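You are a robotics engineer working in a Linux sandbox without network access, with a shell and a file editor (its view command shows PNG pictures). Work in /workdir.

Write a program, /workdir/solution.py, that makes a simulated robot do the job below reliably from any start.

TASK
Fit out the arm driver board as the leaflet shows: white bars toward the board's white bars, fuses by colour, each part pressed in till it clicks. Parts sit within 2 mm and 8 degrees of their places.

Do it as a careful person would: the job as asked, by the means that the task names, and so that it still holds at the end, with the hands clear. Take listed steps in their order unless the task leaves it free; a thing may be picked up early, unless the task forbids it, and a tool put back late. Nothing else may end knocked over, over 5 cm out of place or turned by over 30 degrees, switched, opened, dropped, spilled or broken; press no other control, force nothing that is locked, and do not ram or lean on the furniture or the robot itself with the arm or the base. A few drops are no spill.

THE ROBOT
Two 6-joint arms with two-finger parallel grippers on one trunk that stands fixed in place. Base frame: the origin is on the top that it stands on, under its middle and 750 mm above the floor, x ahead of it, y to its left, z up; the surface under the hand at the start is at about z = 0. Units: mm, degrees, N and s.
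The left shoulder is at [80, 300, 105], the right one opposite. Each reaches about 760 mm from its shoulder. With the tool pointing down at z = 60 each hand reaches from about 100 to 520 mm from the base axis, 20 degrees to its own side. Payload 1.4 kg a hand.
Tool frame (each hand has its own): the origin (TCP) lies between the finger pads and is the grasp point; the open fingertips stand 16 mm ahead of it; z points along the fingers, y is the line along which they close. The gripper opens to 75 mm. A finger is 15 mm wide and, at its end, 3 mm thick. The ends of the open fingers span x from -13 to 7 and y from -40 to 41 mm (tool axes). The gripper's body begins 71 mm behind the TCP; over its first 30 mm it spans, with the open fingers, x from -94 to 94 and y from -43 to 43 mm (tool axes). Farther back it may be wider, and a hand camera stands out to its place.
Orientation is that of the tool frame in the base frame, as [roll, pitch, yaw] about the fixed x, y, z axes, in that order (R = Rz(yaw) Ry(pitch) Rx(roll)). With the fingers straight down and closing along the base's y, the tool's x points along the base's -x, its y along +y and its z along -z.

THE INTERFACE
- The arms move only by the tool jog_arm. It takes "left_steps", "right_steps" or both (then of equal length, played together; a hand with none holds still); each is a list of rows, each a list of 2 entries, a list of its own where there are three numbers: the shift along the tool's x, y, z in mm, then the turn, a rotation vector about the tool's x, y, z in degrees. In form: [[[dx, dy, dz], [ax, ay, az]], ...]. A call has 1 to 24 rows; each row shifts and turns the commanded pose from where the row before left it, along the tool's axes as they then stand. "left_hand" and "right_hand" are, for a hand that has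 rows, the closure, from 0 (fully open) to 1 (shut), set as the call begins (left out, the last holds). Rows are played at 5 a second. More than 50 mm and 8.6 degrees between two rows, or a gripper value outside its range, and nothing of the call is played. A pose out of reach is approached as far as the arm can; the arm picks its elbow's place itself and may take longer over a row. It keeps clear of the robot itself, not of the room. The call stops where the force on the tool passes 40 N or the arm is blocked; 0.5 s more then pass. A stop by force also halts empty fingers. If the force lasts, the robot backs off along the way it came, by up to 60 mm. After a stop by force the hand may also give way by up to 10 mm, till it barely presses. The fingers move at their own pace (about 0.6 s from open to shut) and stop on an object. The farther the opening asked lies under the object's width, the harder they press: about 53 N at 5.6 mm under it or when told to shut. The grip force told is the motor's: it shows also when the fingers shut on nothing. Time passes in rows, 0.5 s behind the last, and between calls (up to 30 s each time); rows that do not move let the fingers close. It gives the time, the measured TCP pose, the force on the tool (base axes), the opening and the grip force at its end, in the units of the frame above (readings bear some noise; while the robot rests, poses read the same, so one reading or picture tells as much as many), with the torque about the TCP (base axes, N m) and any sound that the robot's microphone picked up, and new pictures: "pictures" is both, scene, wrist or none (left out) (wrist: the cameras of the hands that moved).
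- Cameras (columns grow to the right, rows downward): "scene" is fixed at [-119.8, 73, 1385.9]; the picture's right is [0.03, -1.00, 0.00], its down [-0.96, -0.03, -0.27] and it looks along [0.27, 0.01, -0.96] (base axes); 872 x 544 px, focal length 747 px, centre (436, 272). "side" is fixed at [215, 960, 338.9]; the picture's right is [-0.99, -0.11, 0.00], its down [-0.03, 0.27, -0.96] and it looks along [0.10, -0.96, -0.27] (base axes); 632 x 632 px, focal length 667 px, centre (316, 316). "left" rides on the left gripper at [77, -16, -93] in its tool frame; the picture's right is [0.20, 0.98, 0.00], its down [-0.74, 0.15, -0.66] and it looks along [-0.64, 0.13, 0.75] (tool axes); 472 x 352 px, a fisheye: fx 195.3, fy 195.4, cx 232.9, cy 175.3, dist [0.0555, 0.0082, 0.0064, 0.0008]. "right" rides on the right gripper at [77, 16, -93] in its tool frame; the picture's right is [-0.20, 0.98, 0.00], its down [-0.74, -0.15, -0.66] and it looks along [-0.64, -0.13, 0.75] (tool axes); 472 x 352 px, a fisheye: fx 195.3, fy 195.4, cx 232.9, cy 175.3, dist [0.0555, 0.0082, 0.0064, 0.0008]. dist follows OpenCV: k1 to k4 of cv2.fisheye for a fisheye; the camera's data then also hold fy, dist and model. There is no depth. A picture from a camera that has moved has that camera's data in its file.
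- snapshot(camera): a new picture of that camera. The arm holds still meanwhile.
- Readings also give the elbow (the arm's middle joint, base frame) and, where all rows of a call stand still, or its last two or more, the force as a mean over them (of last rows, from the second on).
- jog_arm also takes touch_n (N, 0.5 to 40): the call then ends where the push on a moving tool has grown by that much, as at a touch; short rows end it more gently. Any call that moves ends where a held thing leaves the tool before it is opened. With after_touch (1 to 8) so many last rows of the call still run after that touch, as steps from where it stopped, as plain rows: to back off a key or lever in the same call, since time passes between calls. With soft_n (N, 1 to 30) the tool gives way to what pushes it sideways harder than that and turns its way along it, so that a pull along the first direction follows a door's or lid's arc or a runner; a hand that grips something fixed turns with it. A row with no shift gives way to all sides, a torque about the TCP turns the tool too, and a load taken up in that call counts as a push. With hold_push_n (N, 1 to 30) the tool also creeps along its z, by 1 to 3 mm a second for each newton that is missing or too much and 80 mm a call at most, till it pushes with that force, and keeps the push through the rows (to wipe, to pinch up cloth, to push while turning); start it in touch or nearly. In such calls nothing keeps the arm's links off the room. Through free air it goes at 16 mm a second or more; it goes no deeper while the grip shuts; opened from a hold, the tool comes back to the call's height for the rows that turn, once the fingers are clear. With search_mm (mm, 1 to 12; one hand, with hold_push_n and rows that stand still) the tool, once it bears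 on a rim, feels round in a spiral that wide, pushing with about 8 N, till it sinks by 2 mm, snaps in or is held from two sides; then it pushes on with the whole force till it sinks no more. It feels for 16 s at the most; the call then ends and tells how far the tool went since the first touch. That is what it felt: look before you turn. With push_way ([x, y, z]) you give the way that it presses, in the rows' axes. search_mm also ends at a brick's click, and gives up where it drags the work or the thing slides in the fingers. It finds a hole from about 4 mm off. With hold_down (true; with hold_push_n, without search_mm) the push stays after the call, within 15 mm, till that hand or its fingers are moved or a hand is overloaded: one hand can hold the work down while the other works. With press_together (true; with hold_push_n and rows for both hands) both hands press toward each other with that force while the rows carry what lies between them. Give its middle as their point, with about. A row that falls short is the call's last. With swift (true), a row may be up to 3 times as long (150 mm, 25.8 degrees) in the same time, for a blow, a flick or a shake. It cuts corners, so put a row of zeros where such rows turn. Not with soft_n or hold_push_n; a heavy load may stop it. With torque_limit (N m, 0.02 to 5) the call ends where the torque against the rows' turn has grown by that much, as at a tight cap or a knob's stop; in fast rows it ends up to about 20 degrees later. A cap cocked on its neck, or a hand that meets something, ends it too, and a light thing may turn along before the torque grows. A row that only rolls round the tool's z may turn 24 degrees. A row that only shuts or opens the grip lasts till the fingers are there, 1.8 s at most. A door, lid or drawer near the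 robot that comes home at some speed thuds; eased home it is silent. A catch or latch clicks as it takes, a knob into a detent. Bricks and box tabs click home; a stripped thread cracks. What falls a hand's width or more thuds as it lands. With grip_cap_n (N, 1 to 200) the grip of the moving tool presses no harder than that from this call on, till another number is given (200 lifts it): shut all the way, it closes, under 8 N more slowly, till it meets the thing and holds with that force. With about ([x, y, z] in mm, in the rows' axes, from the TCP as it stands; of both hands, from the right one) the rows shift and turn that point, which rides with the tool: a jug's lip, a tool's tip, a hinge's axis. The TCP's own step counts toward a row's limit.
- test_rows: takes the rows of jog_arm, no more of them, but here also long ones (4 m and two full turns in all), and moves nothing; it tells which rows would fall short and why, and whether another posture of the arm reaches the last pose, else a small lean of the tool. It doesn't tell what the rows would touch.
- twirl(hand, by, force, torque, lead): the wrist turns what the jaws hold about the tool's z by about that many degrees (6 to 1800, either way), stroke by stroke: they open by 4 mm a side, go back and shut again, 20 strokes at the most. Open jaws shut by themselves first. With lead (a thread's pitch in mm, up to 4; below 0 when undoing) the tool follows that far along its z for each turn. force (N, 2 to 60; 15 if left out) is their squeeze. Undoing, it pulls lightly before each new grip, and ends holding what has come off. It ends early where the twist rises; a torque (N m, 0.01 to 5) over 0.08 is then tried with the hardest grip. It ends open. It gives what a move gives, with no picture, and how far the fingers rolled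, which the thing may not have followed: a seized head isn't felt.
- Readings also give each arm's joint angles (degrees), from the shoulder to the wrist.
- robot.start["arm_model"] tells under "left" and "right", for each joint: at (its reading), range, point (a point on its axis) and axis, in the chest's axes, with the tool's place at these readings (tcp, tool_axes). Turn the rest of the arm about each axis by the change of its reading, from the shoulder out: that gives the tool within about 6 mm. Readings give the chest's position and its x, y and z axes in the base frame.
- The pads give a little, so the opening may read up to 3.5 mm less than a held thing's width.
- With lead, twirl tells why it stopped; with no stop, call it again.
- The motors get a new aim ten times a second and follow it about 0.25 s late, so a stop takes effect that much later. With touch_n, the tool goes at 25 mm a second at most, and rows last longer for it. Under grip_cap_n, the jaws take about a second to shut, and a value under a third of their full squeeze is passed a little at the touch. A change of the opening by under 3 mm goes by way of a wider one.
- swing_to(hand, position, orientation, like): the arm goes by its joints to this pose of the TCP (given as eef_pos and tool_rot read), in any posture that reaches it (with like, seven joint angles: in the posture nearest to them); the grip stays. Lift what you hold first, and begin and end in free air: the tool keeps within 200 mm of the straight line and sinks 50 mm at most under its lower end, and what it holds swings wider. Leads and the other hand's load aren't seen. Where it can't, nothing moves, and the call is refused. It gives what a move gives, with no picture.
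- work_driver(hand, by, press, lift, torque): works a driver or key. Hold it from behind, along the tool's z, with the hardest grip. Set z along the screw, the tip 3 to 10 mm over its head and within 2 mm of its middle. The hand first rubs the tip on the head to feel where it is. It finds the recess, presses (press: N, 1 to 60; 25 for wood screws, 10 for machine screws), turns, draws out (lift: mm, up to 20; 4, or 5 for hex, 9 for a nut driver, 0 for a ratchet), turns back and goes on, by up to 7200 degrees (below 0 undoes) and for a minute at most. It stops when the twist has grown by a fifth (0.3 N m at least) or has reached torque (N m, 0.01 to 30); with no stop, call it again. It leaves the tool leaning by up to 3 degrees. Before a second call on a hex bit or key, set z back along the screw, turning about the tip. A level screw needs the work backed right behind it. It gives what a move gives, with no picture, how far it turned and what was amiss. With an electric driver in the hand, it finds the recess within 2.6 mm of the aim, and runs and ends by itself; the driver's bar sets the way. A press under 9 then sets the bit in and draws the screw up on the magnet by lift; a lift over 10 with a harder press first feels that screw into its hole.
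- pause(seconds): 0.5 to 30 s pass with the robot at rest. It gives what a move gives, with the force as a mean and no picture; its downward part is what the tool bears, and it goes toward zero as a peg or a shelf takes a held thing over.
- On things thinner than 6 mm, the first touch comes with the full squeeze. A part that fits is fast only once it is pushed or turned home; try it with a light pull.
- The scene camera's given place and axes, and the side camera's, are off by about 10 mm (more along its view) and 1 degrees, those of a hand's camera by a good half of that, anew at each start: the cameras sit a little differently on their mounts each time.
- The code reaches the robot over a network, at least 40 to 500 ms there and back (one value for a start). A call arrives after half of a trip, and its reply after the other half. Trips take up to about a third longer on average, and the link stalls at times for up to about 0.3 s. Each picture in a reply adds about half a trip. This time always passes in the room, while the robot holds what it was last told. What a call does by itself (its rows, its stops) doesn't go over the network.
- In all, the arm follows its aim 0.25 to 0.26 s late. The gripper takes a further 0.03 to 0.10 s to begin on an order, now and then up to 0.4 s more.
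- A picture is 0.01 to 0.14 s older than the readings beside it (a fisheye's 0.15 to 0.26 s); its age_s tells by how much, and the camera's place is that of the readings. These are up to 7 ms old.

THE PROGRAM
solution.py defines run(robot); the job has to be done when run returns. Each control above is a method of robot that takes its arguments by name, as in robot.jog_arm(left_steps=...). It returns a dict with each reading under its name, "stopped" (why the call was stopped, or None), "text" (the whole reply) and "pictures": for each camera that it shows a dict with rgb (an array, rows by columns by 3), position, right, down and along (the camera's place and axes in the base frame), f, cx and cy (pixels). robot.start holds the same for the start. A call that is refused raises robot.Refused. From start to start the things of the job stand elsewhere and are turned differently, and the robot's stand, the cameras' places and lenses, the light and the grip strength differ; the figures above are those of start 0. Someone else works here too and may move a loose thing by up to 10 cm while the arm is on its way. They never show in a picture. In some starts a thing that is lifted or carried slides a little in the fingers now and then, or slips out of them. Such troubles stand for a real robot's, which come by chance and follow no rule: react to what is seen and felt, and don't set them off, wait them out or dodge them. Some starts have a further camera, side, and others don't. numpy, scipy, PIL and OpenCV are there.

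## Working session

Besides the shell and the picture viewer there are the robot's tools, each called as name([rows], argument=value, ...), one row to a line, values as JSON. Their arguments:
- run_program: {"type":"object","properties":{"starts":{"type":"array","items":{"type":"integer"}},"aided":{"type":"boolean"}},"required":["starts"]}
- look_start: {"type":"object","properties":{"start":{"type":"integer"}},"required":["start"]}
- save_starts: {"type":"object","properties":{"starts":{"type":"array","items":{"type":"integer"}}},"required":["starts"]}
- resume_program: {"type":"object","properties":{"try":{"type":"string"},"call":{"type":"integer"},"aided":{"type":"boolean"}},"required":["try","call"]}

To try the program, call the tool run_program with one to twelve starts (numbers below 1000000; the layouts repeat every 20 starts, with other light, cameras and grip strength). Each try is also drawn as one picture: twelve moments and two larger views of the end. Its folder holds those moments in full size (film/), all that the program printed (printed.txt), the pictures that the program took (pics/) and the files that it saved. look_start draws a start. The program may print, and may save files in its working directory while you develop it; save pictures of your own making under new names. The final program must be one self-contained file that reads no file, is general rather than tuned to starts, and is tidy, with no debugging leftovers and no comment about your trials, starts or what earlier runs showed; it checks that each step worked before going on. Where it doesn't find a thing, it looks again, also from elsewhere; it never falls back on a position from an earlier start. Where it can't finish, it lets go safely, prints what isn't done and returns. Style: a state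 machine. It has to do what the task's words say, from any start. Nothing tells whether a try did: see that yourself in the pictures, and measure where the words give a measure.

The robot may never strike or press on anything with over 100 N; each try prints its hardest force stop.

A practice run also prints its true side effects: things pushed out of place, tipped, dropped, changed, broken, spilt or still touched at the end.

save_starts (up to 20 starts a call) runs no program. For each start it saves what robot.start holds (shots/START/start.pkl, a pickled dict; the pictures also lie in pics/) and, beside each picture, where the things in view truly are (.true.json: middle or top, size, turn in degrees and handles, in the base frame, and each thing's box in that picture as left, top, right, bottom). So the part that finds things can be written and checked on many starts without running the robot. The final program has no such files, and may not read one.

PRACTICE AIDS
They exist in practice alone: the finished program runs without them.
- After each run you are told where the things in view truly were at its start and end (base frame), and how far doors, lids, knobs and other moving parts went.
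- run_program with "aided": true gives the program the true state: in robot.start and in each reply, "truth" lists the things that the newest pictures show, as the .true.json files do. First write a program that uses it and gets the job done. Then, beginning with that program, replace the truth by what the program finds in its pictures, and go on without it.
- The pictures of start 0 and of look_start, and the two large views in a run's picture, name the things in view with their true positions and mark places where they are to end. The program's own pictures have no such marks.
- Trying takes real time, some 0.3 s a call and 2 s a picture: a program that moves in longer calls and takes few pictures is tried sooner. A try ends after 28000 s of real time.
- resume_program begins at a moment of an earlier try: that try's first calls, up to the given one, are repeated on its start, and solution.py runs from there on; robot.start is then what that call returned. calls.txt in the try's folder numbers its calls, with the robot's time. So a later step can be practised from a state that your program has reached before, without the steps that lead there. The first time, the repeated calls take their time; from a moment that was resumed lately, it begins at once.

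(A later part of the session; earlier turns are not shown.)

```bash
cd /workdir && cat src/e_room.py
```

```text
# ------------------------------------------------------------------ clearance

def finger_points(gap):
    """Points on both fingers, dense near the tips."""
    sections = np.array(FINGER)
    points = []
    for z in (TIP, TIP - 2.5, 9, 4, -2, -9, -17, -26, -36, -46, -55):
        low, high, inner, thin, thick = (np.interp(-z, -sections[:, 0], column) for column in sections.T[1:])
        rounding = 2.5 * (z == TIP)
        for share in np.linspace(0, 1, 4 if z > -10 else 3):
            x = low + rounding + share * (high - low - 2 * rounding)
            faces = (inner, thin + share * (thick - thin)) if z > 0 or share == 0 else (thin + share * (thick - thin),)
            points += [(x, side * (gap / 2 + y), z) for y in faces for side in (-1, 1)]
    return np.array(points)


def body_points(side):
    """Points on the gripper's body and on its camera."""
    y = -16 if side == "left" else 16
    body = itertools.product((-94, -60, -25, 12), (-48, -16, 16, 48), (-66,))
    back = itertools.product((-94, 12), (-48, 0, 48), (-95,))
    camera = [(x, y + dy, z) for x, z in ((96, -82), (66, -92), (108, -106), (70, -125)) for dy in (-19, 19)]
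    return np.array([*body, *back, *camera], float)


def arm_balls(side, q, gap):
    """Centres of balls that cover an arm from the foot to the fingers; BALL_RADII has their sizes."""
    frames, y = links(side, q), gap / 2
    pairs = (-70, 25, -82), (-15, 25, -82), (-70, y + 10, -58), (-18, y + 10, -55), (-22, y + 5, -24), (-3, y + 1, 0)
    hand = [(-44, 0, -120), (30, 0, -125), (84, -16 if side == "left" else 16, -106)]
    hand += [(x, sign * across, z) for x, across, z in pairs for sign in (-1, 1)]
    spots = ((0, [(0, 0, -75), (0, 0, -35)]), (1, [(0, 0, z) for z in range(0, 265, 44)]),
             (2, [(x, 0, 60) for x in (50, 110, 160, 205, 245)]), (3, [(0, 0, -74), (62, 0, -74)]), (6, hand))
    return np.concatenate([apply(frames[link], points) for link, points in spots], -2)


BALL_RADII = np.r_[42, 42, 46, [36] * 5, 54, 52, 36, 34, 36, 46, 44, 44, 40, 22, 30, np.repeat([34, 34, 27, 27, 23, 17], 2)]
SHOULDER_BALLS, WRIST_BALLS, ARM_BALLS, HAND_BALLS = np.s_[:8], np.s_[10:17], np.s_[:19], np.s_[16:]


def room_between(a, b, first=np.s_[:], second=np.s_[:]):
    """Least distance between the chosen balls of two arms."""
    a, b = a[..., first, :], b[..., second, :]
    squares = (a ** 2).sum(-1)[..., None] + (b ** 2).sum(-1)[..., None, :] - 2 * a @ np.swapaxes(b, -1, -2)
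    return (np.sqrt(abs(squares)) - BALL_RADII[first, None] - BALL_RADII[second]).min((-1, -2))


class Terrain:
    """Heights of all that stands on the table, in cells of 1 mm."""

    LOW, SIZE, TALL = np.array([-200, -950]), np.array([1000, 1900]), 255
    RADII = np.array([0, 1, 2, 3, 5, 8, 12, 17, 24, 33, 45, 62])

    def __init__(self, floors, obstacles):
        """Takes lists of convex solids, as their corners: those to stand on, and those to keep clear of."""
        self.floor, layers = self.heights(floors), [self.heights(obstacles)]
        for step in np.diff(self.RADII):
            grown = layers[-1]
            for k in range(step):
                shape = cv2.MORPH_CROSS if (self.RADII[len(layers) - 1] + k) % 2 else cv2.MORPH_RECT
                grown = cv2.dilate(grown, cv2.getStructuringElement(shape, (3, 3)))
            layers.append(grown)
        self.layers = np.stack(layers, -1)

    def heights(self, solids):
        heights = np.zeros(self.SIZE, np.uint8)
        for corners in sorted(solids, key=lambda corners: corners[:, 2].max()):
            outline = cv2.convexHull((corners[:, :2] - self.LOW)[:, ::-1].round().astype(np.int32))
            cv2.fillConvexPoly(heights, outline, int(np.clip(round(corners[:, 2].max()), 0, self.TALL)))
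        return heights

    def cells(self, points):
        index = np.clip(points[..., :2] - self.LOW + 0.5, 0, self.SIZE - 1).astype(int)
        return index[..., 0], index[..., 1]

    def distance(self, points):
        """From points to the nearest obstacle, up to the largest radius."""
        tops = self.layers[self.cells(points)]
        rise = np.maximum(points[..., 2:].astype(np.float32) - tops, 0)
        rise[tops == 0], rise[tops == self.TALL] = 99, 0
        across = np.r_[0, (self.RADII[1:] + self.RADII[:-1]) / 2].astype(np.float32)
        return np.sqrt((rise ** 2 + across ** 2).min(-1))

    def height(self, points):
        """Of points over the floor under them."""
        return points[..., 2] - self.floor[self.cells(points)]

    def in_sight(self, points, eyes):
        """Whether nothing stands between points and eyes, but for what is right at the points."""
        rays = eyes - points
        steps = np.minimum(np.array([22, 30, 40, 52, 68, 90, 120, 160]) / np.linalg.norm(rays, axis=-1)[..., None], 1)
        way = points[..., None, :] + rays[..., None, :] * steps[..., None]
        return (way[..., 2] > self.layers[self.cells(way) + (3,)]).all(-1)

    def room(self, T, points):
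        """What is left between tool points and the obstacles, and between them and the floor.

        Points far from the fingertips are placed less exactly, and so need more.
        """
        need = 0.5 + 0.06 * np.linalg.norm(points - (0, 0, TIP), axis=1)
        world = apply(T, points)
        return (self.distance(world) - need).min(-1), (self.height(world) - need).min(-1)

    def arm_room(self, side, q):
        """What is left around the wrist and forearm, and between the hand and its own shoulder."""
        balls = arm_balls(side, q)
        wrist = balls[..., WRIST_BALLS, :]
        outside = (np.minimum(self.distance(wrist), wrist[..., 2]) - BALL_RADII[WRIST_BALLS]).min(-1)
        return np.minimum(2 * outside, room_between(balls, balls, SHOULDER_BALLS, HAND_BALLS))


class Blocked(Exception):
    """There is no way to do what was asked."""


class Mover:
    """Moves the two arms clear of the terrain and of each other."""

    ROOM = 18
    STRAY = 22  # is added over the floor, for parts that are not where they were seen

    def __init__(self, robot, calibration):
        self.arms = [Arm(robot, side, calibration) for side in SIDES]
        self.terrain, self.random = None, np.random.default_rng(1)

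    def other(self, arm):
        return self.arms[arm is self.arms[0]]

    @staticmethod
    def points(arm, gap):
        return np.vstack([finger_points(gap), body_points(arm.side)])

    def room(self, arm, q, gap=None, other=None):
        """The least room around an arm and its load, at each of the joint readings q."""
        points = np.vstack([self.points(arm, arm.gap if gap is None else gap), arm.load])
        beside, above = self.terrain.room(arm.tool(q), points)
        rooms = [beside, above - self.STRAY, self.terrain.arm_room(arm.side, q)]
        if other is not False:
            partner = self.other(arm)
            rooms.append(room_between(arm_balls(arm.side, q), arm_balls(partner.side, partner.q)))
        return np.min(rooms, 0)

    def route(self, arm, goal, gap):
        """The shortest of many random ways that keeps its room."""
        ends = np.array([arm.q, goal])
        least = np.minimum(self.room(arm, ends, gap) - 1, self.ROOM)
        ways = [ends]
        for scale in (0.3, 0.6, 1.0, 1.5):
            for shares in ([0.5], [0.1, 0.9], [0, 0.5, 1], [0], [1]):
                noise = self.random.normal(size=(40, len(shares), 6)) * scale * DEG * np.array([10, 22, 22, 25, 20, 15])
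                vias = np.clip(arm.q + np.outer(shares, goal - arm.q) + noise, *(JOINT_RANGE + (0.06, -0.06)).T)
                vias = vias[inverse(arm.side, forward(arm.side, vias))[1].min(1) > 0.03]
                ways += [np.vstack([arm.q, via, goal]) for via in vias]
        ways.sort(key=lambda way: np.linalg.norm(np.diff(way, axis=0) * (4, 4, 3, 2, 2, 1), axis=1).sum())
        for way in ways:
            fine = np.vstack([arm.arc(a, b, 14, 5) for a, b in zip(way, way[1:])])
            along = np.cumsum(np.linalg.norm(np.diff(forward(arm.side, fine)[:, :3, 3], axis=0, prepend=0), axis=1))
            need = np.minimum(np.minimum(least[0] + 0.1 * (along - along[0]), least[1] + 0.1 * (along[-1] - along)),
                              self.ROOM)
            if all((self.room(arm, fine[k::4], gap) >= need[k::4]).all() for k in range(min(4, len(fine)))):
                return np.vstack([arm.arc(a, b) for a, b in zip(way, way[1:])])
        raise Blocked("no free way")

    def travel(self, arm, goal, **options):
        return arm.follow(self.route(arm, goal, options.get("gap")), **options)

    def vantages(self, arm, aims, distances, count=3000):
        """Random joint readings from which the camera looks down on one of the aims, with the cameras' poses."""
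        draw = self.random.uniform
        cameras = tool_pose((0, 0, 0), draw(-np.pi, np.pi, count), draw(-45, 30, count) * DEG,
                            draw(-25, 25, count) * DEG) @ arm.mount
        rays = arm.lens.rays(draw(110, 360, count), draw(40, 140, count)).T
        offsets = (cameras[:, :3, :3] @ rays[..., None])[..., 0] * draw(*distances, (count, 1))
        cameras[:, :3, 3] = self.random.choice(aims, count) - offsets
        q, margin = arm.joints(cameras @ inv(arm.mount))
        good = (margin > 0.07) & (offsets[:, 2] < -0.45 * np.linalg.norm(offsets, axis=1))
        return q[good], cameras[good]

    @staticmethod
    def sharpness(arm, cameras, points):
        """How well each camera would see each point: pixels to the mm across and along the table, in the mean."""
        local = apply(inv(cameras), points)
        at = np.clip(arm.lens.project(local), 0, arm.lens.size - 1).astype(int)
        distance = np.linalg.norm(local, axis=-1)
        steepness = np.clip((cameras[..., None, 2, 3] - points[:, 2]) / distance, 0, 1)
        return arm.lens.valid[at[..., 1], at[..., 0]] * arm.lens.focal[0] / distance * np.sqrt(steepness)

    def go_to_best(self, arm, q, scores, room, **options):
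        """Goes to the best of the joint readings q that has room and a way to it, and tells whether there was one."""
        order = np.argsort(-(scores - 0.04 * np.linalg.norm(q - arm.q, axis=1)))
        for first in range(0, len(order), 100):
            batch = order[first:first + 100]
            for i in batch[self.room(arm, q[batch]) > room][:2]:
                try:
                    self.travel(arm, q[i], **options)
                    return True
                except Blocked:
                    continue
        return False

    def look_from_best(self, arm, q, scores, room=14):
        if not self.go_to_best(arm, q, scores, room, still=2, pictures="wrist"):
            raise Blocked("no place to look from")
        return arm.view()
```

```bash
cd /workdir && cat src/j_job.py
```

```text
# -------------------------------------------------------------------- the job

class Job:
    """The state machine.  Each state is a method that returns the next state, or None at the end."""

    PATIENCE = 30  # setbacks for each seat
    SLIPS = exp6([(x, 0, z, 0, turn * DEG, 0) for x, z, turn in ((0, 0, 0), (0, 4, 0), (4, 1, 0), (-4, 3, 0),
                                                                  (4, -4, 0), (0, 1, 12), (0, 1, -12))])
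    AIMS = ((0, 0), (0, 0), (0.9, 0), (-0.9, 0), (0, 0.9), (0, -0.9))

    def __init__(self, robot):
        self.robot, self.calibration = robot, Calibration({side: given_mount(robot.start, side) for side in SIDES})
        self.world, self.mover = World(self.calibration), Mover(robot, self.calibration)
        self.planner, self.arms = Planner(self.mover, self.world), self.mover.arms
        self.kind = self.part = self.plan = self.board = self.last_seen = None
        self.holder = self.held = self.width = self.watcher = None
        self.parked, self.failed, self.setbacks = set(), [], Counter()
        self.misses, self.reviews = 0, 0

    def run(self):
        state = self.start
        while state:
            state = self.step(state)

    def step(self, state):
        try:
            return state()
        except (Stopped, Blocked, self.robot.Refused) as trouble:
            self.setback(f"{state.__name__}: {trouble}")
            return self.recover if self.setbacks[self.kind] < 5 * self.PATIENCE else self.report

    # ---- helpers

    def setback(self, reason, weight=1):
        print(f"{self.kind.name if self.kind else 'table'}: {reason}")
        self.setbacks[self.kind] += weight

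    def given_up(self, kind):
        return self.setbacks[kind] > self.PATIENCE * (np.sqrt(len(kind.seats)) if kind else 1)

    def survey_terrain(self, without=None):
        self.mover.terrain = self.world.terrain(without)

    def park(self, arm):
        if arm.side not in self.parked:
            out = 1 if arm.side == "left" else -1
            self.mover.travel(arm, arm.joints(tool_pose((250, 480 * out, 170), 45 * out * DEG, -20 * DEG))[0])
            self.parked.add(arm.side)

    def use(self, arm):
        """Gets the other arm out of the way."""
        self.park(self.mover.other(arm))
        self.parked.discard(arm.side)

    def nearest_arm(self, point):
        return min(self.arms, key=lambda arm: np.linalg.norm(point - ARM_FOOT[arm.side]) + 100 * (arm.side in self.parked))

    def cover(self, arm, points, count, distances=(200, 380)):
        """Takes pictures that together show the points well."""
        self.use(arm)
        seen, views = np.zeros(len(points)), []
        for _ in range(count):
            q, cameras = self.mover.vantages(arm, points, distances, 5000)
            gain = (np.exp(-2 * seen) * (1 - np.exp(-2 * self.mover.sharpness(arm, cameras, points) ** 2))).sum(1)
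            views.append(self.mover.look_from_best(arm, q, gain / gain.max(), 10))
            seen += self.mover.sharpness(arm, views[-1].T, points) ** 2
            self.world.register(views[-1])
        return views

    def study_board(self, arm, views, count):
        """Looks at the board from postures unlike those so far."""
        self.use(arm)
        for _ in range(count):
            points = apply(self.world.place(self.world.board), grid((-80, 81), (-60, 61), 40, 15).reshape(-1, 3))
            q, cameras = self.mover.vantages(arm, points.mean(0)[None], (150, 330))
            known = [view.q for view in views if view.side == arm.side] + [arm.q]
            novelty = np.linalg.norm(q[:, None] - known, axis=2).min(1)
            sharpness = np.minimum(self.mover.sharpness(arm, cameras, points), 0.9).mean(1)
            views.append(self.mover.look_from_best(arm, q, sharpness + 0.4 * np.minimum(novelty, 1.2)))
            self.world.register(views[-1])

    def look_closely(self, arm, point, radius, earlier=()):
        """Takes a steep, near picture of what lies around a point, from another side than the earlier ones."""
        self.use(arm)
        q, cameras = self.mover.vantages(arm, point[None], (90, 230), 6000)
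        eyes = cameras[:, :3, 3]
        distance = np.linalg.norm(eyes - point, axis=1)
        ways = (eyes - point) / distance[:, None]
        ring = point + radius * sphere(12) * (1, 1, 0.4)
        shown = (self.mover.sharpness(arm, cameras, ring) > 0).mean(1) + self.mover.terrain.in_sight(point, eyes)
        scores = 2 * shown + np.minimum(130 / distance, 1) + 2 * np.minimum(ways[:, 2], 0.75 if earlier else 0.92)
        for view in earlier:
            way = (view.T[:3, 3] - point) / np.linalg.norm(view.T[:3, 3] - point)
            scores += np.minimum(np.linalg.norm(ways - way, axis=1), 0.7)
        view = self.mover.look_from_best(arm, q, scores, 12)
        self.world.register(view)
        return view

    def carry(self, arm, held):
        """Notes which arm has the part, and the part's pose in its tool's frame."""
        for each in self.arms:
            each.load = apply(held, self.kind.corners) if each is arm else np.zeros((0, 3))
        self.holder, self.held = arm, held

    def grip(self, hold, T):
        """Shuts the fingers on the part at T.  Returns its pose in the tool's frame, or None if they missed."""
        arm, grasp = hold.arm, hold.grasp
        error = log6(inv(arm.T) @ T @ grasp.T) * (1, 0, 1, 0, 1, 0)
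        arm.stay(5, gap=0)
        self.dev("grip", "gap %.1f of %.1f, error %s" % (arm.gap, grasp.width, error / spread(1, 1))) #DEV
        if -3.2 < arm.gap - grasp.width < 1.8:
            return exp6(error) @ inv(grasp.T)
        self.setback(f"the fingers stopped at {arm.gap:.1f} mm, not at {grasp.width:.1f} mm")
        self.leave(arm, hold.gap)
        return None

    def leave(self, arm, gap):
        """Opens the fingers and draws them back.  Returns the view from there."""
        arm.stay(3, gap=gap)
        return arm.slide(arm.T @ BACK, free=False, still=2, pictures="wrist")

    def see_held(self, view, doubt=1.0, scenery=(), others=()):
        """Measures the part's pose in the hand.  It may have slid, but stays flat against the pads."""
        tool, pads, views = view.fingers[1], shift(z=10), [view, *others]

        def fitted(held, mm, degrees):
            return fit(views, self.kind.model, tool @ held, carried_spread(inv(pads) @ held, mm, degrees),
                       ((2, 3), (1, 6)), [view.fingers, *scenery], stiffness=2, wobble=[0] + [0.25] * len(others))

        found = fitted(self.held, doubt * np.array([0.4, 0.2, 0.4]), doubt * np.array([0.4, 1, 0.4]))
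        slid = max((fitted(pads @ slip @ inv(pads) @ self.held, (3, 0.4, 3), (0.7, 8, 0.7)) for slip in self.SLIPS),
                   key=lambda each: each.explained)
        self.dev("held", found, tool @ self.held, slid) #DEV
        surely = slid.explained > 1.1 * found.explained + (10 if others else 45)
        self.carry(self.holder, inv(tool) @ (slid if surely else found).T)

    def see_board(self, view, T):
        """Measures the board's pose past the fingers and the part at T.  Returns the fit, or None."""
        found = self.world.board.match(view.hide(*view.fingers, 4).hide(self.kind.model, T, 4), self.board, 0.15)
        self.dev("board", found, self.board) #DEV
        if found:
            self.board = found.T
        return found

    def watch(self, arm, T):
        """The watcher's view of a part at T, if there is one, with its camera set right by the board."""
        if not self.watcher:
            return []
        view = self.watcher.stay(1, pictures="wrist")
        view = view.hide(*view.fingers, 4).hide(Model(hand_solids(arm.side, arm.gap)[-2:]), arm.T, 4)
        bare = view.hide(Model(finger_solids(arm.gap)), arm.T, 5).hide(self.kind.model, T, 5)
        found = self.world.board.match(bare, self.board, 0.15)
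        self.dev("watch", found, self.board) #DEV
        if not found or gap_between(found.T, self.board)[0] > 15:
            return []
        view.T = self.board @ inv(found.T) @ view.T
        return [view]

    def see_both(self, view):
        """Measures the board and the part over it; False if the board is not there any more."""
        before, T = self.board, view.fingers[1] @ self.held
        if not self.see_board(view, T) or gap_between(before @ self.plan.goal, self.board @ self.plan.goal)[0] > 8:
            return False
        others = self.watch(self.holder, T)
        self.see_held(view, 2.5 if others else 0.7, [(self.world.board.model, self.board)], others)
        self.dev("offset", self.offset() / spread(1, 1)) #DEV
        return True

    def see_offered(self, view, T, across, along):
        """Measures the pose of the part in the other hand; it is within some mm of T across and along the sight."""
        giver, sight = self.holder, pose(turns([self.kind.middle(T) - view.T[:3, 3]], 1)[0])
        view, start = view.hide(palm_model(giver.gap), T @ inv(self.held), 6), T
        sigma = carried_spread(sight @ pose(T[:3, :3]) @ shift(*-self.kind.centre), (across, across, along), 1.2)
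        for levels in (((3, 3), (2, 4)), ((2, 2), (1, 6))):
            fingers = Model(finger_solids(giver.gap)), T @ inv(self.held)
            found = fit([view], self.kind.model, start, sigma, levels, [view.fingers, fingers], stiffness=2)
            T = found.T
        self.dev("offered", found, start) #DEV
        return T

    def offset(self):
        """Of the part in hand from its seat."""
        return log6(inv(self.board @ self.plan.goal) @ self.holder.T @ self.held)

    def over_seat(self, height, x=0.0, y=0.0):
        """The tool's pose with the part's pins at a height over their socket."""
        return self.board @ self.plan.goal @ shift(x, y, self.kind.travel + height) @ inv(self.held)

    def push(self, newtons, **options):
        """Presses the part toward the board."""
        view = self.holder.press(self.held[:3, 3], -newtons * self.board[:3, 2], **options)
        self.dev("push", "%d N, offset %s force %s" % (newtons, self.offset() / spread(1, 1), self.holder.reply[self.holder.side + "_force"])) #DEV
        return view

    def free_seats(self):
        return [seat for seat in self.world.seats if seat.kind is self.kind and not seat.taken]

    # ---- states: finding things

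    def start(self):
        self.survey_terrain()
        for arm in self.arms:
            arm.resync()
        return self.survey

    def survey(self):
        """Finds the board, the trays, the leaflet and the parts, and calibrates the arms by them."""
        world, views = self.world, []
        for arm, out in zip(self.arms, (1, -1)):
            if arm.gap < arm.OPEN - 2:
                self.park(arm)
                arm.stay(3, gap=arm.OPEN)
            points = grid((90, 600), (-40, 640), 35, 10).reshape(-1, 3) * (1, out, 1)
            views += self.cover(arm, points[np.linalg.norm(points - ARM_FOOT[arm.side], axis=1) > 70], 7)
            if not arm.measured:
                arm.find_fingers(views[-7:])
                arm.note_lens()
        if not world.complete():
            self.setback("the board or a tray was not found", 8)
            return self.report if self.given_up(self.kind) else self.survey
        world.refresh(views)
        leaflet = find_leaflet([view.hide(*view.fingers, 8) for view in views])
        world.leaflet = world.leaflet if leaflet is None else leaflet
        self.survey_terrain()
        for arm in self.arms[::-1]:
            self.study_board(arm, views, 3)
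        world.refresh(views)
        world.spot_parts([view.hide(*view.fingers, 8) for view in views], (70, 620), np.add(world.sides(), (-80, 80)))
        return self.choose

    def choose(self):
        """Takes a part of the first step of the leaflet that is not done."""
        kinds = [seat.kind for seat in self.world.seats if not seat.taken and not self.given_up(seat.kind)]
        if not kinds:
            return self.review
        self.kind = min(kinds, key=lambda kind: (kind.step, self.setbacks[kind] // 8))
        parts = [part for part in self.world.parts if part.kind is self.kind]
        if not parts:
            self.setback("none is in sight", 5)
            return self.survey
        self.part = min(parts, key=lambda part: (part.shunned, -part.score))
        return self.locate

    def locate(self):
        """Measures the part and its neighbours from near."""
        world, part, views = self.world, self.part, []
        if self.given_up(self.kind):
            return self.choose
        self.survey_terrain()
        arm = self.nearest_arm(part.middle)
        for _ in range(2):
            views.append(self.look_closely(arm, part.middle, part.kind.radius + 8, views))
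        world.refresh(views)
        views = [view.hide(*view.fingers, 4) for view in views]
        if not world.measure(part, views, self.mover.terrain):
            self.setback("it is not where it was")
            world.parts.remove(part)
            self.last_seen = part.middle
            return self.search
        for neighbour in world.near(part.middle, 110):
            if neighbour is not part:
                world.measure(neighbour, views, self.mover.terrain)
        return self.decide

    def search(self):
        """Looks all over the table around the place where the part was last."""
        world, (x, y) = self.world, self.last_seen[:2, None] + (-135, 135)
        self.survey_terrain()
        views = self.cover(self.nearest_arm(self.last_seen), grid(x, y, 20, 10).reshape(-1, 3), 4, (160, 300))
        world.refresh(views)
        world.spot_parts([view.hide(*view.fingers, 5) for view in views], x, y)
        return self.choose

    def find_board(self):
        """Looks for the board from higher up, with the part in hand."""
        self.setback("the board is not where it was")
        points = apply(self.world.place(self.world.board), grid((-170, 171), (-150, 151), 30, 15).reshape(-1, 3))
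        self.cover(self.holder, points, 2, (240, 380))
        return self.route

    # ---- states: moving a part

    def decide(self):
        """Chooses a grasp on the part."""
        part = self.part
        self.survey_terrain(part)
        picks = self.planner.picks(part.kind.grasps, part.T)
        for pick in picks:
            pick.cost += sum(pick.arm is other.arm and pick.grasp.T[:3, 1] @ other.grasp.T[:3, 1] > 0.9
                             for other in self.failed)
        self.plan = self.planner.plan(part.kind, part.T, sorted(picks, key=lambda pick: pick.cost), self.free_seats())
        self.dev("plan", self.plan) #DEV
        if self.plan:
            return self.pick
        self.setback("no way to take it to its seat", 4)
        part.shunned += 1
        return self.choose

    def pick(self):
        """Checks from just over the part that it is still there, takes it and lifts it."""
        part, hold = self.part, self.plan.pick
        arm, kind = hold.arm, part.kind
        self.survey_terrain()
        self.use(arm)
        view = self.mover.travel(arm, arm.joints(part.T @ hold.grasp.T @ BACK)[0], gap=hold.gap, still=3, pictures="wrist")
        found = fit([view], kind.model, part.T, carried_spread(pose(part.T[:3, :3]), (2.5, 2.5, 0.7), (1, 1, 2.5)),
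                    ((2, 4), (1, 6)), [*self.world.scenery(part), view.fingers], stiffness=2)
        self.dev("hover", found, part.T) #DEV
        if found.agreement < 0.3 or found.explained < 120 or gap_between(part.T, found.T)[0] > 7:
            self.setback("it has moved")
            return self.locate
        part.T, self.failed = found.T, self.failed + [hold]
        target = part.T @ hold.grasp.T
        on_floor = self.mover.terrain.height(apply(target, finger_points(hold.grasp.width))).min() < 1.5
        arm.slide(target @ shift(z=-18))
        arm.settle(target, (0, 0, TIP), 0.4 + 0.08 * (hold.gap - hold.grasp.width), 3.0 * on_floor)
        self.dev("at", arm.T, target) #DEV
        held = self.grip(hold, part.T)
        if held is None:
            return self.locate
        self.world.parts.remove(part)
        self.carry(arm, held)
        self.width = hold.grasp.width
        self.survey_terrain()
        self.see_held(arm.slide(UP @ arm.T, free=False, still=2, pictures="wrist"), 3)
        return self.route

    def route(self):
        """Chooses what to do with the part as it is held now."""
        if self.holder.gap < self.width - 3.5:
            return self.lose
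        self.survey_terrain()
        hold = Hold(self.holder, Grasp(inv(self.held), self.width, slack=1), self.width, 0)
        self.plan = not self.given_up(self.kind) and self.planner.plan(self.kind, self.part.T, [hold], self.free_seats())
        self.dev("plan", self.plan) #DEV
        if not self.plan:
            self.setback("no way to its seat as it is held", 2)
            return self.let_go
        if self.plan.station is not None:
            return self.hand_over
        return self.insert if self.plan.seat else self.set_down

    def hand_over(self):
        """One hand holds the part out, and the other takes it."""
        giver, hold = self.holder, self.plan.put
        taker, play = hold.arm, hold.grasp.width + 9
        self.use(giver)
        self.see_held(self.mover.travel(giver, giver.joints(self.plan.station @ inv(self.held))[0], still=2, pictures="wrist"))
        self.parked.clear()
        T = giver.T @ self.held
        view = self.mover.travel(taker, taker.joints(T @ hold.grasp.T @ shift(z=-70))[0], gap=play, still=3, pictures="wrist")
        T = self.see_offered(view, T, 3, 0.7)
        T = self.see_offered(taker.slide(T @ hold.grasp.T @ shift(z=-26), still=2, pictures="wrist"), T, 1.2, 0.4)
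        taker.settle(T @ hold.grasp.T, (0, 0, TIP), 0.5, rise=12)
        self.dev("at", taker.T, T @ hold.grasp.T) #DEV
        held = self.grip(hold, T)
        if held is None:
            taker.slide(taker.T @ BACK)
            return self.route
        self.carry(taker, held)
        giver.stay(3, gap=self.width + 9)
        giver.slide(giver.T @ shift(z=-70), free=False)
        self.width = hold.grasp.width
        self.see_held(taker.stay(1, pictures="wrist"), 3)
        return self.route

    def set_down(self):
        """Puts the part down on free ground."""
        arm, goal = self.holder, self.plan.goal
        self.use(arm)
        self.see_held(self.mover.travel(arm, arm.joints(UP @ goal @ inv(self.held))[0], still=2, pictures="wrist"))
        arm.settle(goal @ inv(self.held), self.held[:3, 3], 3, 1.5)
        self.part.T, self.part.exact = goal, False
        self.world.parts.append(self.part)
        self.carry(None, None)
        self.leave(arm, self.plan.put.gap)
        return self.locate

    def let_go(self):
        """Puts the part down wherever that can be done."""
        self.plan = self.planner.anywhere(self.kind, Hold(self.holder, Grasp(inv(self.held), self.width, slack=1), 0, 0))
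        return self.set_down

    def lose(self):
        self.setback("it slipped out of the fingers")
        self.last_seen = self.holder.T[:3, 3]
        self.carry(None, None)
        return self.search

    # ---- states: fitting a part

    def insert(self):
        """Carries the part over its seat and measures both."""
        arm, world = self.holder, self.world
        self.use(arm)
        self.board = expected = world.place(world.board)
        view = self.mover.travel(arm, arm.joints(self.over_seat(30))[0], still=2, pictures="wrist")
        if arm.gap < self.width - 3.5:
            return self.lose
        found = self.see_board(view, view.fingers[1] @ self.held)
        if not found:
            return self.find_board
        self.board = world.learn(world.board, view, found)
        self.see_held(view, 1, [(world.board.model, self.board)])
        self.misses, self.watcher = 0, None
        distance, angle = gap_between(expected @ self.plan.goal, self.board @ self.plan.goal)
        if distance < 8 and angle < 5 * DEG and np.linalg.norm(self.offset()[3:5]) < 8 * DEG:
            return self.post_watcher
        self.setback("the board or the part has shifted", 0.5)
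        return self.route

    def post_watcher(self):
        """Brings the free hand to where its camera shows the part and its seat from another side."""
        watcher, tool = self.mover.other(self.holder), self.over_seat(3)
        self.survey_terrain()
        q, scores = self.planner.lookouts(self.holder, tool, apply(tool @ self.held, self.kind.corners))
        self.parked.discard(watcher.side)
        if self.mover.go_to_best(watcher, q[scores > 0.15], scores[scores > 0.15], 12):
            self.watcher = watcher
        self.dev("lookout", "%d, best %.2f, at %s" % (len(q), scores.max(initial=0), (watcher.T @ watcher.mount)[:3, 3] - tool[:3, 3])) #DEV
        return self.align

    def align(self):
        """Sets the pins on their slots."""
        arm, aim = self.holder, self.AIMS[self.misses % len(self.AIMS)]
        view = arm.halt_over(self.over_seat(0, *aim), 7, still=2, pictures="wrist")
        if arm.gap < self.width - 3.5:
            return self.lose
        if not self.see_both(view):
            self.setback("the board has moved")
            arm.slide(UP @ arm.T, free=False)
            return self.route
        error = self.offset()
        if np.linalg.norm(error[:2]) > 5 or not 3 < error[2] - self.kind.travel < 14 or np.linalg.norm(error[3:5]) > 3 * DEG:
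            self.setback("it is held otherwise than thought", 0.5)
            arm.slide(shift(z=12) @ arm.T, free=False)
            return self.retry
        target, arm.clicked = self.over_seat(0, *aim), False
        arm.trim(target, self.held[:3, 3], 0.45)
        arm.lower(arm.miss(target, self.held[:3, 3])[1] + 0.5 * DEG)
        self.dev("low", self.offset() / spread(1, 1)) #DEV
        return self.press

    def press(self):
        """Presses the part in: harder only if it is seen to have entered its socket."""
        arm = self.holder
        self.push(18)
        if not arm.clicked and self.see_both(arm.stay(1, pictures="wrist")):
            error = self.offset()
            if error[2] < self.kind.travel - 1.5 and np.linalg.norm(error[:2]) < 2:
                self.push(29)
        self.push(0)
        if arm.clicked:
            return self.release
        self.setback("it did not click", 0.5)
        arm.slide(shift(z=18) @ arm.T, free=False)
        return self.retry

    def retry(self):
        """Tries the seat again, or puts the part down to take it anew."""
        arm = self.holder
        self.misses += 1
        if self.misses < 10 and np.linalg.norm(self.offset()[3:5]) < 9 * DEG:
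            return self.align
        arm.slide(shift(z=20) @ arm.T)
        return self.route if self.misses < 10 else self.let_go

    def release(self):
        """Lets go of the part and checks that it stays in its seat."""
        arm, seat, world = self.holder, self.plan.seat, self.world
        self.carry(None, None)
        seat.taken = True
        view = self.leave(arm, self.plan.put.gap)
        self.see_board(view, self.board @ seat.T)
        others = self.watch(arm, self.board @ seat.T)
        found = fit([view, *others], self.kind.model, self.board @ seat.T, spread((0.5, 0.5, 3), 1), ((2, 3), (1, 6)),
                    [view.fingers, (world.board.model, self.board)], stiffness=2)
        self.dev("seated", found, self.board @ seat.T) #DEV
        world.model_board()
        self.failed = []
        return self.choose

    def recover(self):
        """Frees a hand that was stopped, and goes on with whatever is in hand."""
        for arm in self.arms:
            if arm.stopped:
                arm.resync()
                if self.holder is arm:
                    arm.slide(UP @ arm.T, free=False)
                else:
                    self.leave(arm, min(arm.gap + 6, arm.OPEN))
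        if self.holder:
            return self.route
        return self.choose if self.world.parts else self.survey

    # ---- states: the end

    def review(self):
        return self.finish

    def finish(self):
        self.survey_terrain()
        for arm in self.arms:
            self.park(arm)
        return self.report

    def report(self):
        missing = [seat.kind.name for seat in self.world.seats if not seat.taken]
        print("Not fitted: " + ", ".join(missing) if missing else "All parts are fitted.")


def run(robot):
    Job(robot).run()
```

```bash
cd /workdir && cat src/g_parts.py src/i_plan.py
```

```text
# ---------------------------------------------------------------------- parts

@dataclass
class Faces:
    """Two opposite faces of a part that the fingers can close on, along one of its axes."""
    axis: int
    width: float
    middle: tuple
    depths: tuple            # how far the fingertips may reach past the middle, the best first
    cost: float = 0.0
    leans: tuple = (0, 180)  # of the fingers, from coming straight down against `up`
    deepest: float = np.inf  # no point of the fingers gets farther than this under the middle
    up: tuple = (0, 0, 1)


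@dataclass(eq=False)
class Grasp:
    """The tool's pose in a part's frame."""
    T: np.ndarray
    width: float
    cost: float = 0.0
    slack: int = 0           # 1 once the part is held so, when less is asked of its margins


def grasps_on(faces):
    points, up = finger_points(faces.width), np.array(faces.up, float)
    for lean, turn, (rank, depth) in itertools.product(range(-165, 181, 15), (1, -1), enumerate(faces.depths)):
        closing = turn * np.eye(3)[faces.axis]
        R = np.c_[np.cross(up, closing), closing, -up] @ rot(1, lean * DEG)
        T = pose(R, faces.middle) @ shift(0.3 * depth, 0, depth - TIP)
        lift = max(((faces.middle - apply(T, points)) @ up).max() - faces.deepest, 0)
        if faces.leans[0] <= abs(lean) <= faces.leans[1] and lift < 3:
            yield Grasp(pose(p=lift * up) @ T, faces.width, faces.cost + 0.3 * rank + 0.1 * lift)


class Kind:
    """A kind of part: how it looks, how it can be held and where it goes on the board."""

    ANY_TURN = turns(sphere(60), 20)

    def __init__(self, step, name, solids, colours, faces, seats, socket_top, ups=((0, 0, 1),)):
        self.step, self.name, self.solids, self.colours, self.model = step, name, solids, colours, Model(solids)
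        self.looks = Looks(solids, sorted({material.split(":")[0] for material, _ in solids}))
        self.centre, self.corners, self.radius = self.looks.centre, self.looks.corners, self.looks.radius
        self.grasps = [grasp for pair in faces for grasp in grasps_on(pair)]
        self.seats, self.usual = [shift(*seat) for seat in seats], turns(ups[:1], 36)
        self.travel = socket_top - seats[0][2]
        self.keyed = any(material == "white" for material, _ in solids)
        self.ups, self.height = ups, np.ptp(self.corners @ ups[0])
        about = shift(*max(self.model.solids, key=lambda corners: np.prod(np.ptp(corners, axis=0))).mean(0))
        self.flips = [about @ pose(rot(axis, np.pi)) @ inv(about) for axis in range(3)]

    def middle(self, T):
        return apply(T, [self.centre])[..., 0, :]

    def identify(self, views, spot, reach, scenery):
        """The fit that best explains the views, of a part that lies within reach of a spot."""
        def fitted(T):
            return fit(views, self.model, T, spread(3, 10), ((2, 3), (1, 6)), scenery, stiffness=2, wobble=0.6)

        marked = [self.looks.marks(view, spot + (0, 0, 12), reach + 2, scenery) for view in views]
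        fits = [fitted(T) for R, count in ((self.usual, 3), (self.ANY_TURN, 4))
                for T in self.looks.search(marked, self.looks.lying(R, spot), reach)[:count]]
        best = max(fits, key=lambda found: found.explained)
        return max([best] + [fitted(best.T @ flip) for flip in self.flips], key=lambda found: found.explained)


def fuse_kind(colour, x):
    faces, ups = [Faces(1, 4.5, (0, 0, 14.5), (4, 2), leans=(0, 45))], ((0, 1, 0), (0, -1, 0))
    for up in ups:
        faces += [Faces(0, 18.4, (0, 0, z), (1.5,), cost, (0, 45), 1.5, up) for z, cost in ((9, 0.2), (7.5, 0.2), (13, 0.4))]
        faces.append(Faces(2, 18.8, (0, 0, 9.4), (1.5,), 1.0, (0, 45), 1.5, up))
    return Kind(4, colour + " fuse", fuse_solids(colour), (colour,), faces, [(x, -47.6, 18.6)], 24.9, ups)


def leaflet_order():
    """The kinds of part, in the order of the leaflet's steps."""
    dark = ("glass", "navy", "slate")
    display = [Faces(0, 33.8, (0, 0, 12.7), (4, 2.5)), Faces(1, 32.8, (0, 0, 12.7), (4, 2.5)),
               Faces(1, 26, (0, 0, 8), (2,), 0.3, (135, 180))]
    processor = [*(Faces(1, 23.5, (x, 0, 12.7), (4, 2.5), abs(x) / 20) for x in (0, -14, 14)),
                 Faces(0, 55, (0, 0, 12.7), (4, 2.5), 1.0)]
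    driver = [Faces(0, 16.8, (0, 3.8, 22), (5, 3), 0, (0, 105), 7), Faces(1, 16, (0, 3.8, 22), (5, 3), 0.2, (0, 105), 7),
              Faces(0, 25.9, (0, 0, 12.7), (4, 2.5), 0.2), Faces(1, 33, (0, 0, 12.7), (4, 2.5), 0.2)]
    relay = [Faces(axis, width, (0, 0, z), (6, 3), 0.2 * (1 - axis) + 0.1 * (z != 25))
             for axis, width in enumerate((22.5, 15.5)) for z in (14, 25, 29)]
    plug = [Faces(axis, width, (0, 0, z), (5, 2.5), 0.2 * (1 - axis) + 0.1 * (z != 18))
            for axis, width in enumerate((21.5, 13.5)) for z in (11, 18)]
    return [Kind(2, "display", display_solids(), dark, display, [(3, -5.6, 18)], 23),
            Kind(2, "processor", processor_solids(), dark, processor, [(-56, -5.6, 18)], 23),
            Kind(3, "driver", driver_solids(), ("purple",), driver, [(x, 41.24, 18) for x in DRIVER_X], 23),
            *map(fuse_kind, ("red", "blue", "yellow"), FUSE_X),
            Kind(5, "plug", plug_solids(), ("green",), plug, [(x, -47.6, 16.5) for x in PLUG_X], 24.9),
            Kind(6, "relay", relay_solids(), ("orange",), relay, [(x, -5.6, 17.2) for x in RELAY_X], 25.4)]


# ------------------------------------------------------------------- planning

BACK, UP = shift(z=-45), shift(z=34)


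def lean_of(T):
    """How far a tool is from pointing straight down."""
    return np.arccos(np.clip(-T[..., 2, 2], -1, 1))


@dataclass
class Hold:
    """An arm's grasp on a part at some place, and an opening of the fingers that has room there."""
    arm: Arm
    grasp: Grasp
    gap: float
    cost: float


@dataclass
class Plan:
    """A part is picked and brought to a goal: its seat, by way of a handover if there is a station, or a free place."""
    cost: float
    pick: Hold
    put: Hold
    goal: np.ndarray
    seat: Seat = None
    station: np.ndarray = None


def hand_solids(side, gap):
    y = -16 if side == "left" else 16
    return finger_solids(gap) + [box("finger", (-94, 14), (-48, 48), (-135, -62)),
                                 box("finger", (60, 110), (y - 21, y + 21), (-135, -78))]


def distance_to(solids, points):
    """From points to convex solids; never more than the true distance."""
    return np.min([(points @ planes[:, :3].T + planes[:, 3]).max(1) for planes in solids], 0)


def hidden_by(solids, points, eyes):
    """For each eye and each point: whether one of some convex solids stands between them."""
    rays, hidden = eyes[:, None] - points, False
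    for planes in solids:
        slopes = rays @ planes[:, :3].T + 1e-9
        levels = -(points @ planes[:, :3].T + planes[:, 3]) / slopes
        hidden = hidden | (np.where(slopes < 0, levels, 0).max(-1) < np.where(slopes > 0, levels, 1).min(-1))
    return hidden


class Planner:
    """Chooses grasps, and the way by which a part gets to its seat."""

    HANDOVER, SET_DOWN = 3.0, 2.5

    def __init__(self, mover, world):
        self.mover, self.world, self.random, self.hands = mover, world, mover.random, {}

    def holds(self, arm, grasps, T, inserting=False):
        """Those of the grasps with which an arm can take or leave a part at T."""
        terrain, holds = self.mover.terrain, []
        for grasp in grasps:
            tool = T @ grasp.T
            if lean_of(tool) > ((33 if inserting else 48) + 8 * grasp.slack) * DEG:
                continue
            (q, *_), margins = arm.joints(np.array([tool, tool @ BACK, UP @ tool]))
            margin = (margins + grasp.slack * np.array([0.02, 0.07, 0.07])).min()
            if margin < 0.05 or terrain.arm_room(arm.side, q) < 5 - 5 * grasp.slack:
                continue
            way = shift(z=1.5) @ np.array([tool, tool @ shift(z=-8), tool @ shift(z=-20), shift(z=12) @ tool])
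            options = []
            for play, cost in ((7, 0), (4.5, 0.4)) if inserting else ((12, 0), (8, 0.2), (5, 0.8)):
                points = np.vstack([self.mover.points(arm, grasp.width + play), finger_points(grasp.width)])
                beside, above = (room.min() for room in terrain.room(way, points))
                if min(beside + 0.2, above + 0.4) > -1.2 * grasp.slack:
                    options.append((cost + 0.4 * max(3 - beside, 0), grasp.width + play))
            if options:
                cost, gap = min(options)
                cost += grasp.cost + (1 + 2 * inserting) * 2 * lean_of(tool) ** 2 + 5 * max(0.25 - margin, 0)
                holds.append(Hold(arm, grasp, gap, cost))
        return sorted(holds, key=lambda hold: hold.cost)

    def picks(self, grasps, T):
        return sorted((hold for arm in self.mover.arms for hold in self.holds(arm, grasps, T)), key=lambda hold: hold.cost)

    def seatings(self, seats, grasps):
        """Every way to stand at one of the seats with a part in hand: (seat, the part's pose, hold)."""
        board, options = self.world.place(self.world.board), []
        for seat, arm in itertools.product(seats, self.mover.arms):
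            for T in [seat.T] if seat.kind.keyed else [seat.T, seat.T @ flat_pose(0, 0, np.pi)]:
                options += [(seat, T, hold) for hold in self.holds(arm, grasps, board @ T, True)]
        return options

    def hand(self, side, gap):
        if (side, gap) not in self.hands:
            self.hands[side, gap] = [hull_planes(corners) for _, corners in hand_solids(side, gap)]
        return self.hands[side, gap]

    def hands_apart(self, giver, taker):
        """The room between two hands at one part, as one comes and the other goes."""
        rooms = []
        for a, b in ((giver, taker), (taker, giver)):
            points = np.vstack([self.mover.points(b.arm, b.grasp.width + 9), finger_points(b.grasp.width)])
            points = apply(inv(a.grasp.T) @ b.grasp.T, np.vstack([points, points - (0, 0, 12)]))
            need = 0.04 * np.linalg.norm(points - (0, 0, TIP), axis=1)
            rooms += [(distance_to(self.hand(a.arm.side, a.grasp.width + play), points) - need).min() for play in (0, 9)]
        return min(rooms)

    def station(self, giver, taker):
        """A pose in free air at which the taker's shoulder alone brings its fingers straight onto the part, or None."""
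        count, mover, draw = 3000, self.mover, self.random.uniform
        spots = draw((170, -230, 90), (440, 230, 270), (count, 3))
        out = spots - ARM_FOOT[taker.arm.side]
        bearing = np.arctan2(out[:, 1], out[:, 0])
        pitch = -np.arctan2(out[:, 2] - 105, np.hypot(out[:, 0], out[:, 1])) + draw(-12, 12, count) * DEG
        tools = tool_pose(spots, bearing, pitch, draw(-10, 10, count) * DEG) @ pose(rot(2, draw(-2, 2, count)))
        stations = tools @ inv(taker.grasp.T)
        for hold in (giver, taker):
            stations = stations[inverse(hold.arm.side, stations @ hold.grasp.T)[1] > 0.08]
        if not len(stations):
            return None
        balls, scores = [], np.inf
        for hold in (giver, taker):
            q, margins = hold.arm.joints(np.array([stations @ hold.grasp.T @ shift(z=-back) for back in (0, 70)]))
            room = np.min([mover.room(hold.arm, each, hold.grasp.width, False) for each in q], 0)
            scores = np.minimum(scores, np.minimum(margins.min(0), room / 70))
            balls.append(arm_balls(hold.arm.side, q[0]))
        apart = np.minimum(room_between(*balls, first=ARM_BALLS), room_between(*balls, second=ARM_BALLS))
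        scores = np.minimum(scores, apart / 70)
        return stations[scores.argmax()] if scores.max() > 0.07 else None

    def lookouts(self, holder, tool, points):
        """Joint readings, with scores, from which the free hand sees points past the holder's hand at a pose.

        They leave that hand room to go down, up and back.
        """
        mover, middle = self.mover, points.mean(0)
        watcher = mover.other(holder)
        q, cameras = mover.vantages(watcher, middle[None], (110, 330), 24000)
        for T in (shift(z=-14) @ tool, UP @ tool, tool @ BACK):
            clear = room_between(arm_balls(watcher.side, q), arm_balls(holder.side, holder.joints(T)[0])) > 16
            q, cameras = q[clear], cameras[clear]
        eyes, hand = cameras[:, :3, 3], self.hand(holder.side, round(holder.gap))

        def seen(targets):
            free = ~hidden_by(hand, apply(inv(tool), targets), apply(inv(tool), eyes))
            return (free * mover.sharpness(watcher, cameras, targets)).mean(1)

        board = apply(self.world.place(self.world.board), grid((-75, 76), (-50, 51), 50, 20).reshape(-1, 3))
        ways = [way / np.linalg.norm(way, axis=-1, keepdims=True) for way in (eyes - middle, (tool @ holder.mount)[:3, 3] - middle)]
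        across = np.linalg.norm(np.cross(*ways), axis=1) * mover.terrain.in_sight(middle, eyes)
        return q, 3 * across * seen(points) * np.sqrt(np.minimum(seen(board), 0.4) / 0.4)

    def to_seat(self, picks, seatings, limit=np.inf):
        """The cheapest plan, under a limit, that leads from one of the picks to one of the seatings."""
        plans = []
        for pick, (seat, goal, put) in itertools.product(picks, seatings):
            if pick.arm is put.arm:
                if pick.grasp is put.grasp:
                    plans.append(Plan(pick.cost + put.cost, pick, put, goal, seat))
            elif pick.grasp.T[:3, 2] @ put.grasp.T[:3, 2] < 0.3 and not put.grasp.slack:
                plans.append(Plan(pick.cost + put.cost + self.HANDOVER, pick, put, goal, seat))
        best, rooms, failures = None, {}, 0
        for plan in sorted(plans, key=lambda plan: plan.cost):
            if plan.cost >= limit or len(rooms) > 400 or failures > 12:
                break
            if plan.pick.arm is not plan.put.arm:
                pair = id(plan.pick), id(plan.put.grasp)
                if pair in rooms:
                    continue
                rooms[pair] = self.hands_apart(plan.pick, plan.put)
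                plan.cost += 0.6 * max(3 - rooms[pair], 0)
                if rooms[pair] < 0.8 - 0.8 * plan.pick.grasp.slack or plan.cost >= limit:
                    continue
                plan.station = self.station(plan.pick, plan.put)
                if plan.station is None:
                    failures += 1
                    continue
            best, limit = plan, plan.cost
        return best

    def free_places(self, kind, rotations, count=1500):
        """Random poses on free ground, with a part turned about the vertical from one of the rotations."""
        terrain = self.mover.terrain
        spots = self.random.uniform((140, -380, 0), (470, 380, 0), (count, 3))
        spots[:, 2] = terrain.floor[terrain.cells(spots)]
        spots = spots[(terrain.distance(spots) - kind.radius > 10) & (spots[:, 2] < 10)]
        yaws = self.random.uniform(-np.pi, np.pi, len(spots))
        places = kind.looks.lying(rot(2, yaws) @ self.random.choice(rotations, len(spots)), spots)
        return places[np.argsort(abs(spots[:, 1]) + abs(spots[:, 0] - 260) + self.random.uniform(0, 250, len(spots)))]

    def anywhere(self, kind, hold):
        """A plan to put down a part that is held: as it usually lies, or else as it hangs under the hand."""
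        for rotations in (turns(kind.ups, 1), [DOWN @ hold.grasp.T[:3, :3].T]):
            for place in self.free_places(kind, rotations):
                for put in self.holds(hold.arm, [hold.grasp], place):
                    if put.cost < 2:
                        return Plan(put.cost, hold, put, place)
        raise Blocked("no place to put it down")

    def by_set_down(self, kind, T, picks, seatings, limit):
        """The cheapest plan that first moves a part to a place from which it can go to a seat."""
        rotations, best, tried = list(turns(kind.ups, 1)), None, 0
        if (np.dot(kind.ups, T[2, :3]) < np.cos(45 * DEG)).all():
            rotations.append(T[:3, :3])
        for place in self.free_places(kind, rotations):
            moves = [(pick.cost + put.cost + self.SET_DOWN, pick, put) for pick in picks[:12]
                     for put in self.holds(pick.arm, [pick.grasp], place)]
            if moves:
                cost, pick, put = min(moves, key=lambda move: move[0])
                onward = self.to_seat(self.picks(kind.grasps, place), seatings, limit - cost)
                if onward:
                    best = Plan(cost + onward.cost, pick, put, place)
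                    limit = best.cost
                tried += 1
                if tried >= (14 if best else 40):
                    break
        return best

    def plan(self, kind, T, picks, seats):
        """The cheapest plan for a part at T that begins with one of the picks, or None."""
        seatings = self.seatings(seats, kind.grasps + [pick.grasp for pick in picks if pick.grasp.slack])
        direct = self.to_seat(picks, seatings)
        limit = direct.cost if direct else np.inf
        least = self.SET_DOWN + 1 + self.HANDOVER * (T[2, 2] < 0.7)
        if picks and seatings and limit > least + picks[0].cost + min(hold.cost for *_, hold in seatings):
            return self.by_set_down(kind, T, picks, seatings, limit) or direct
        return direct
```

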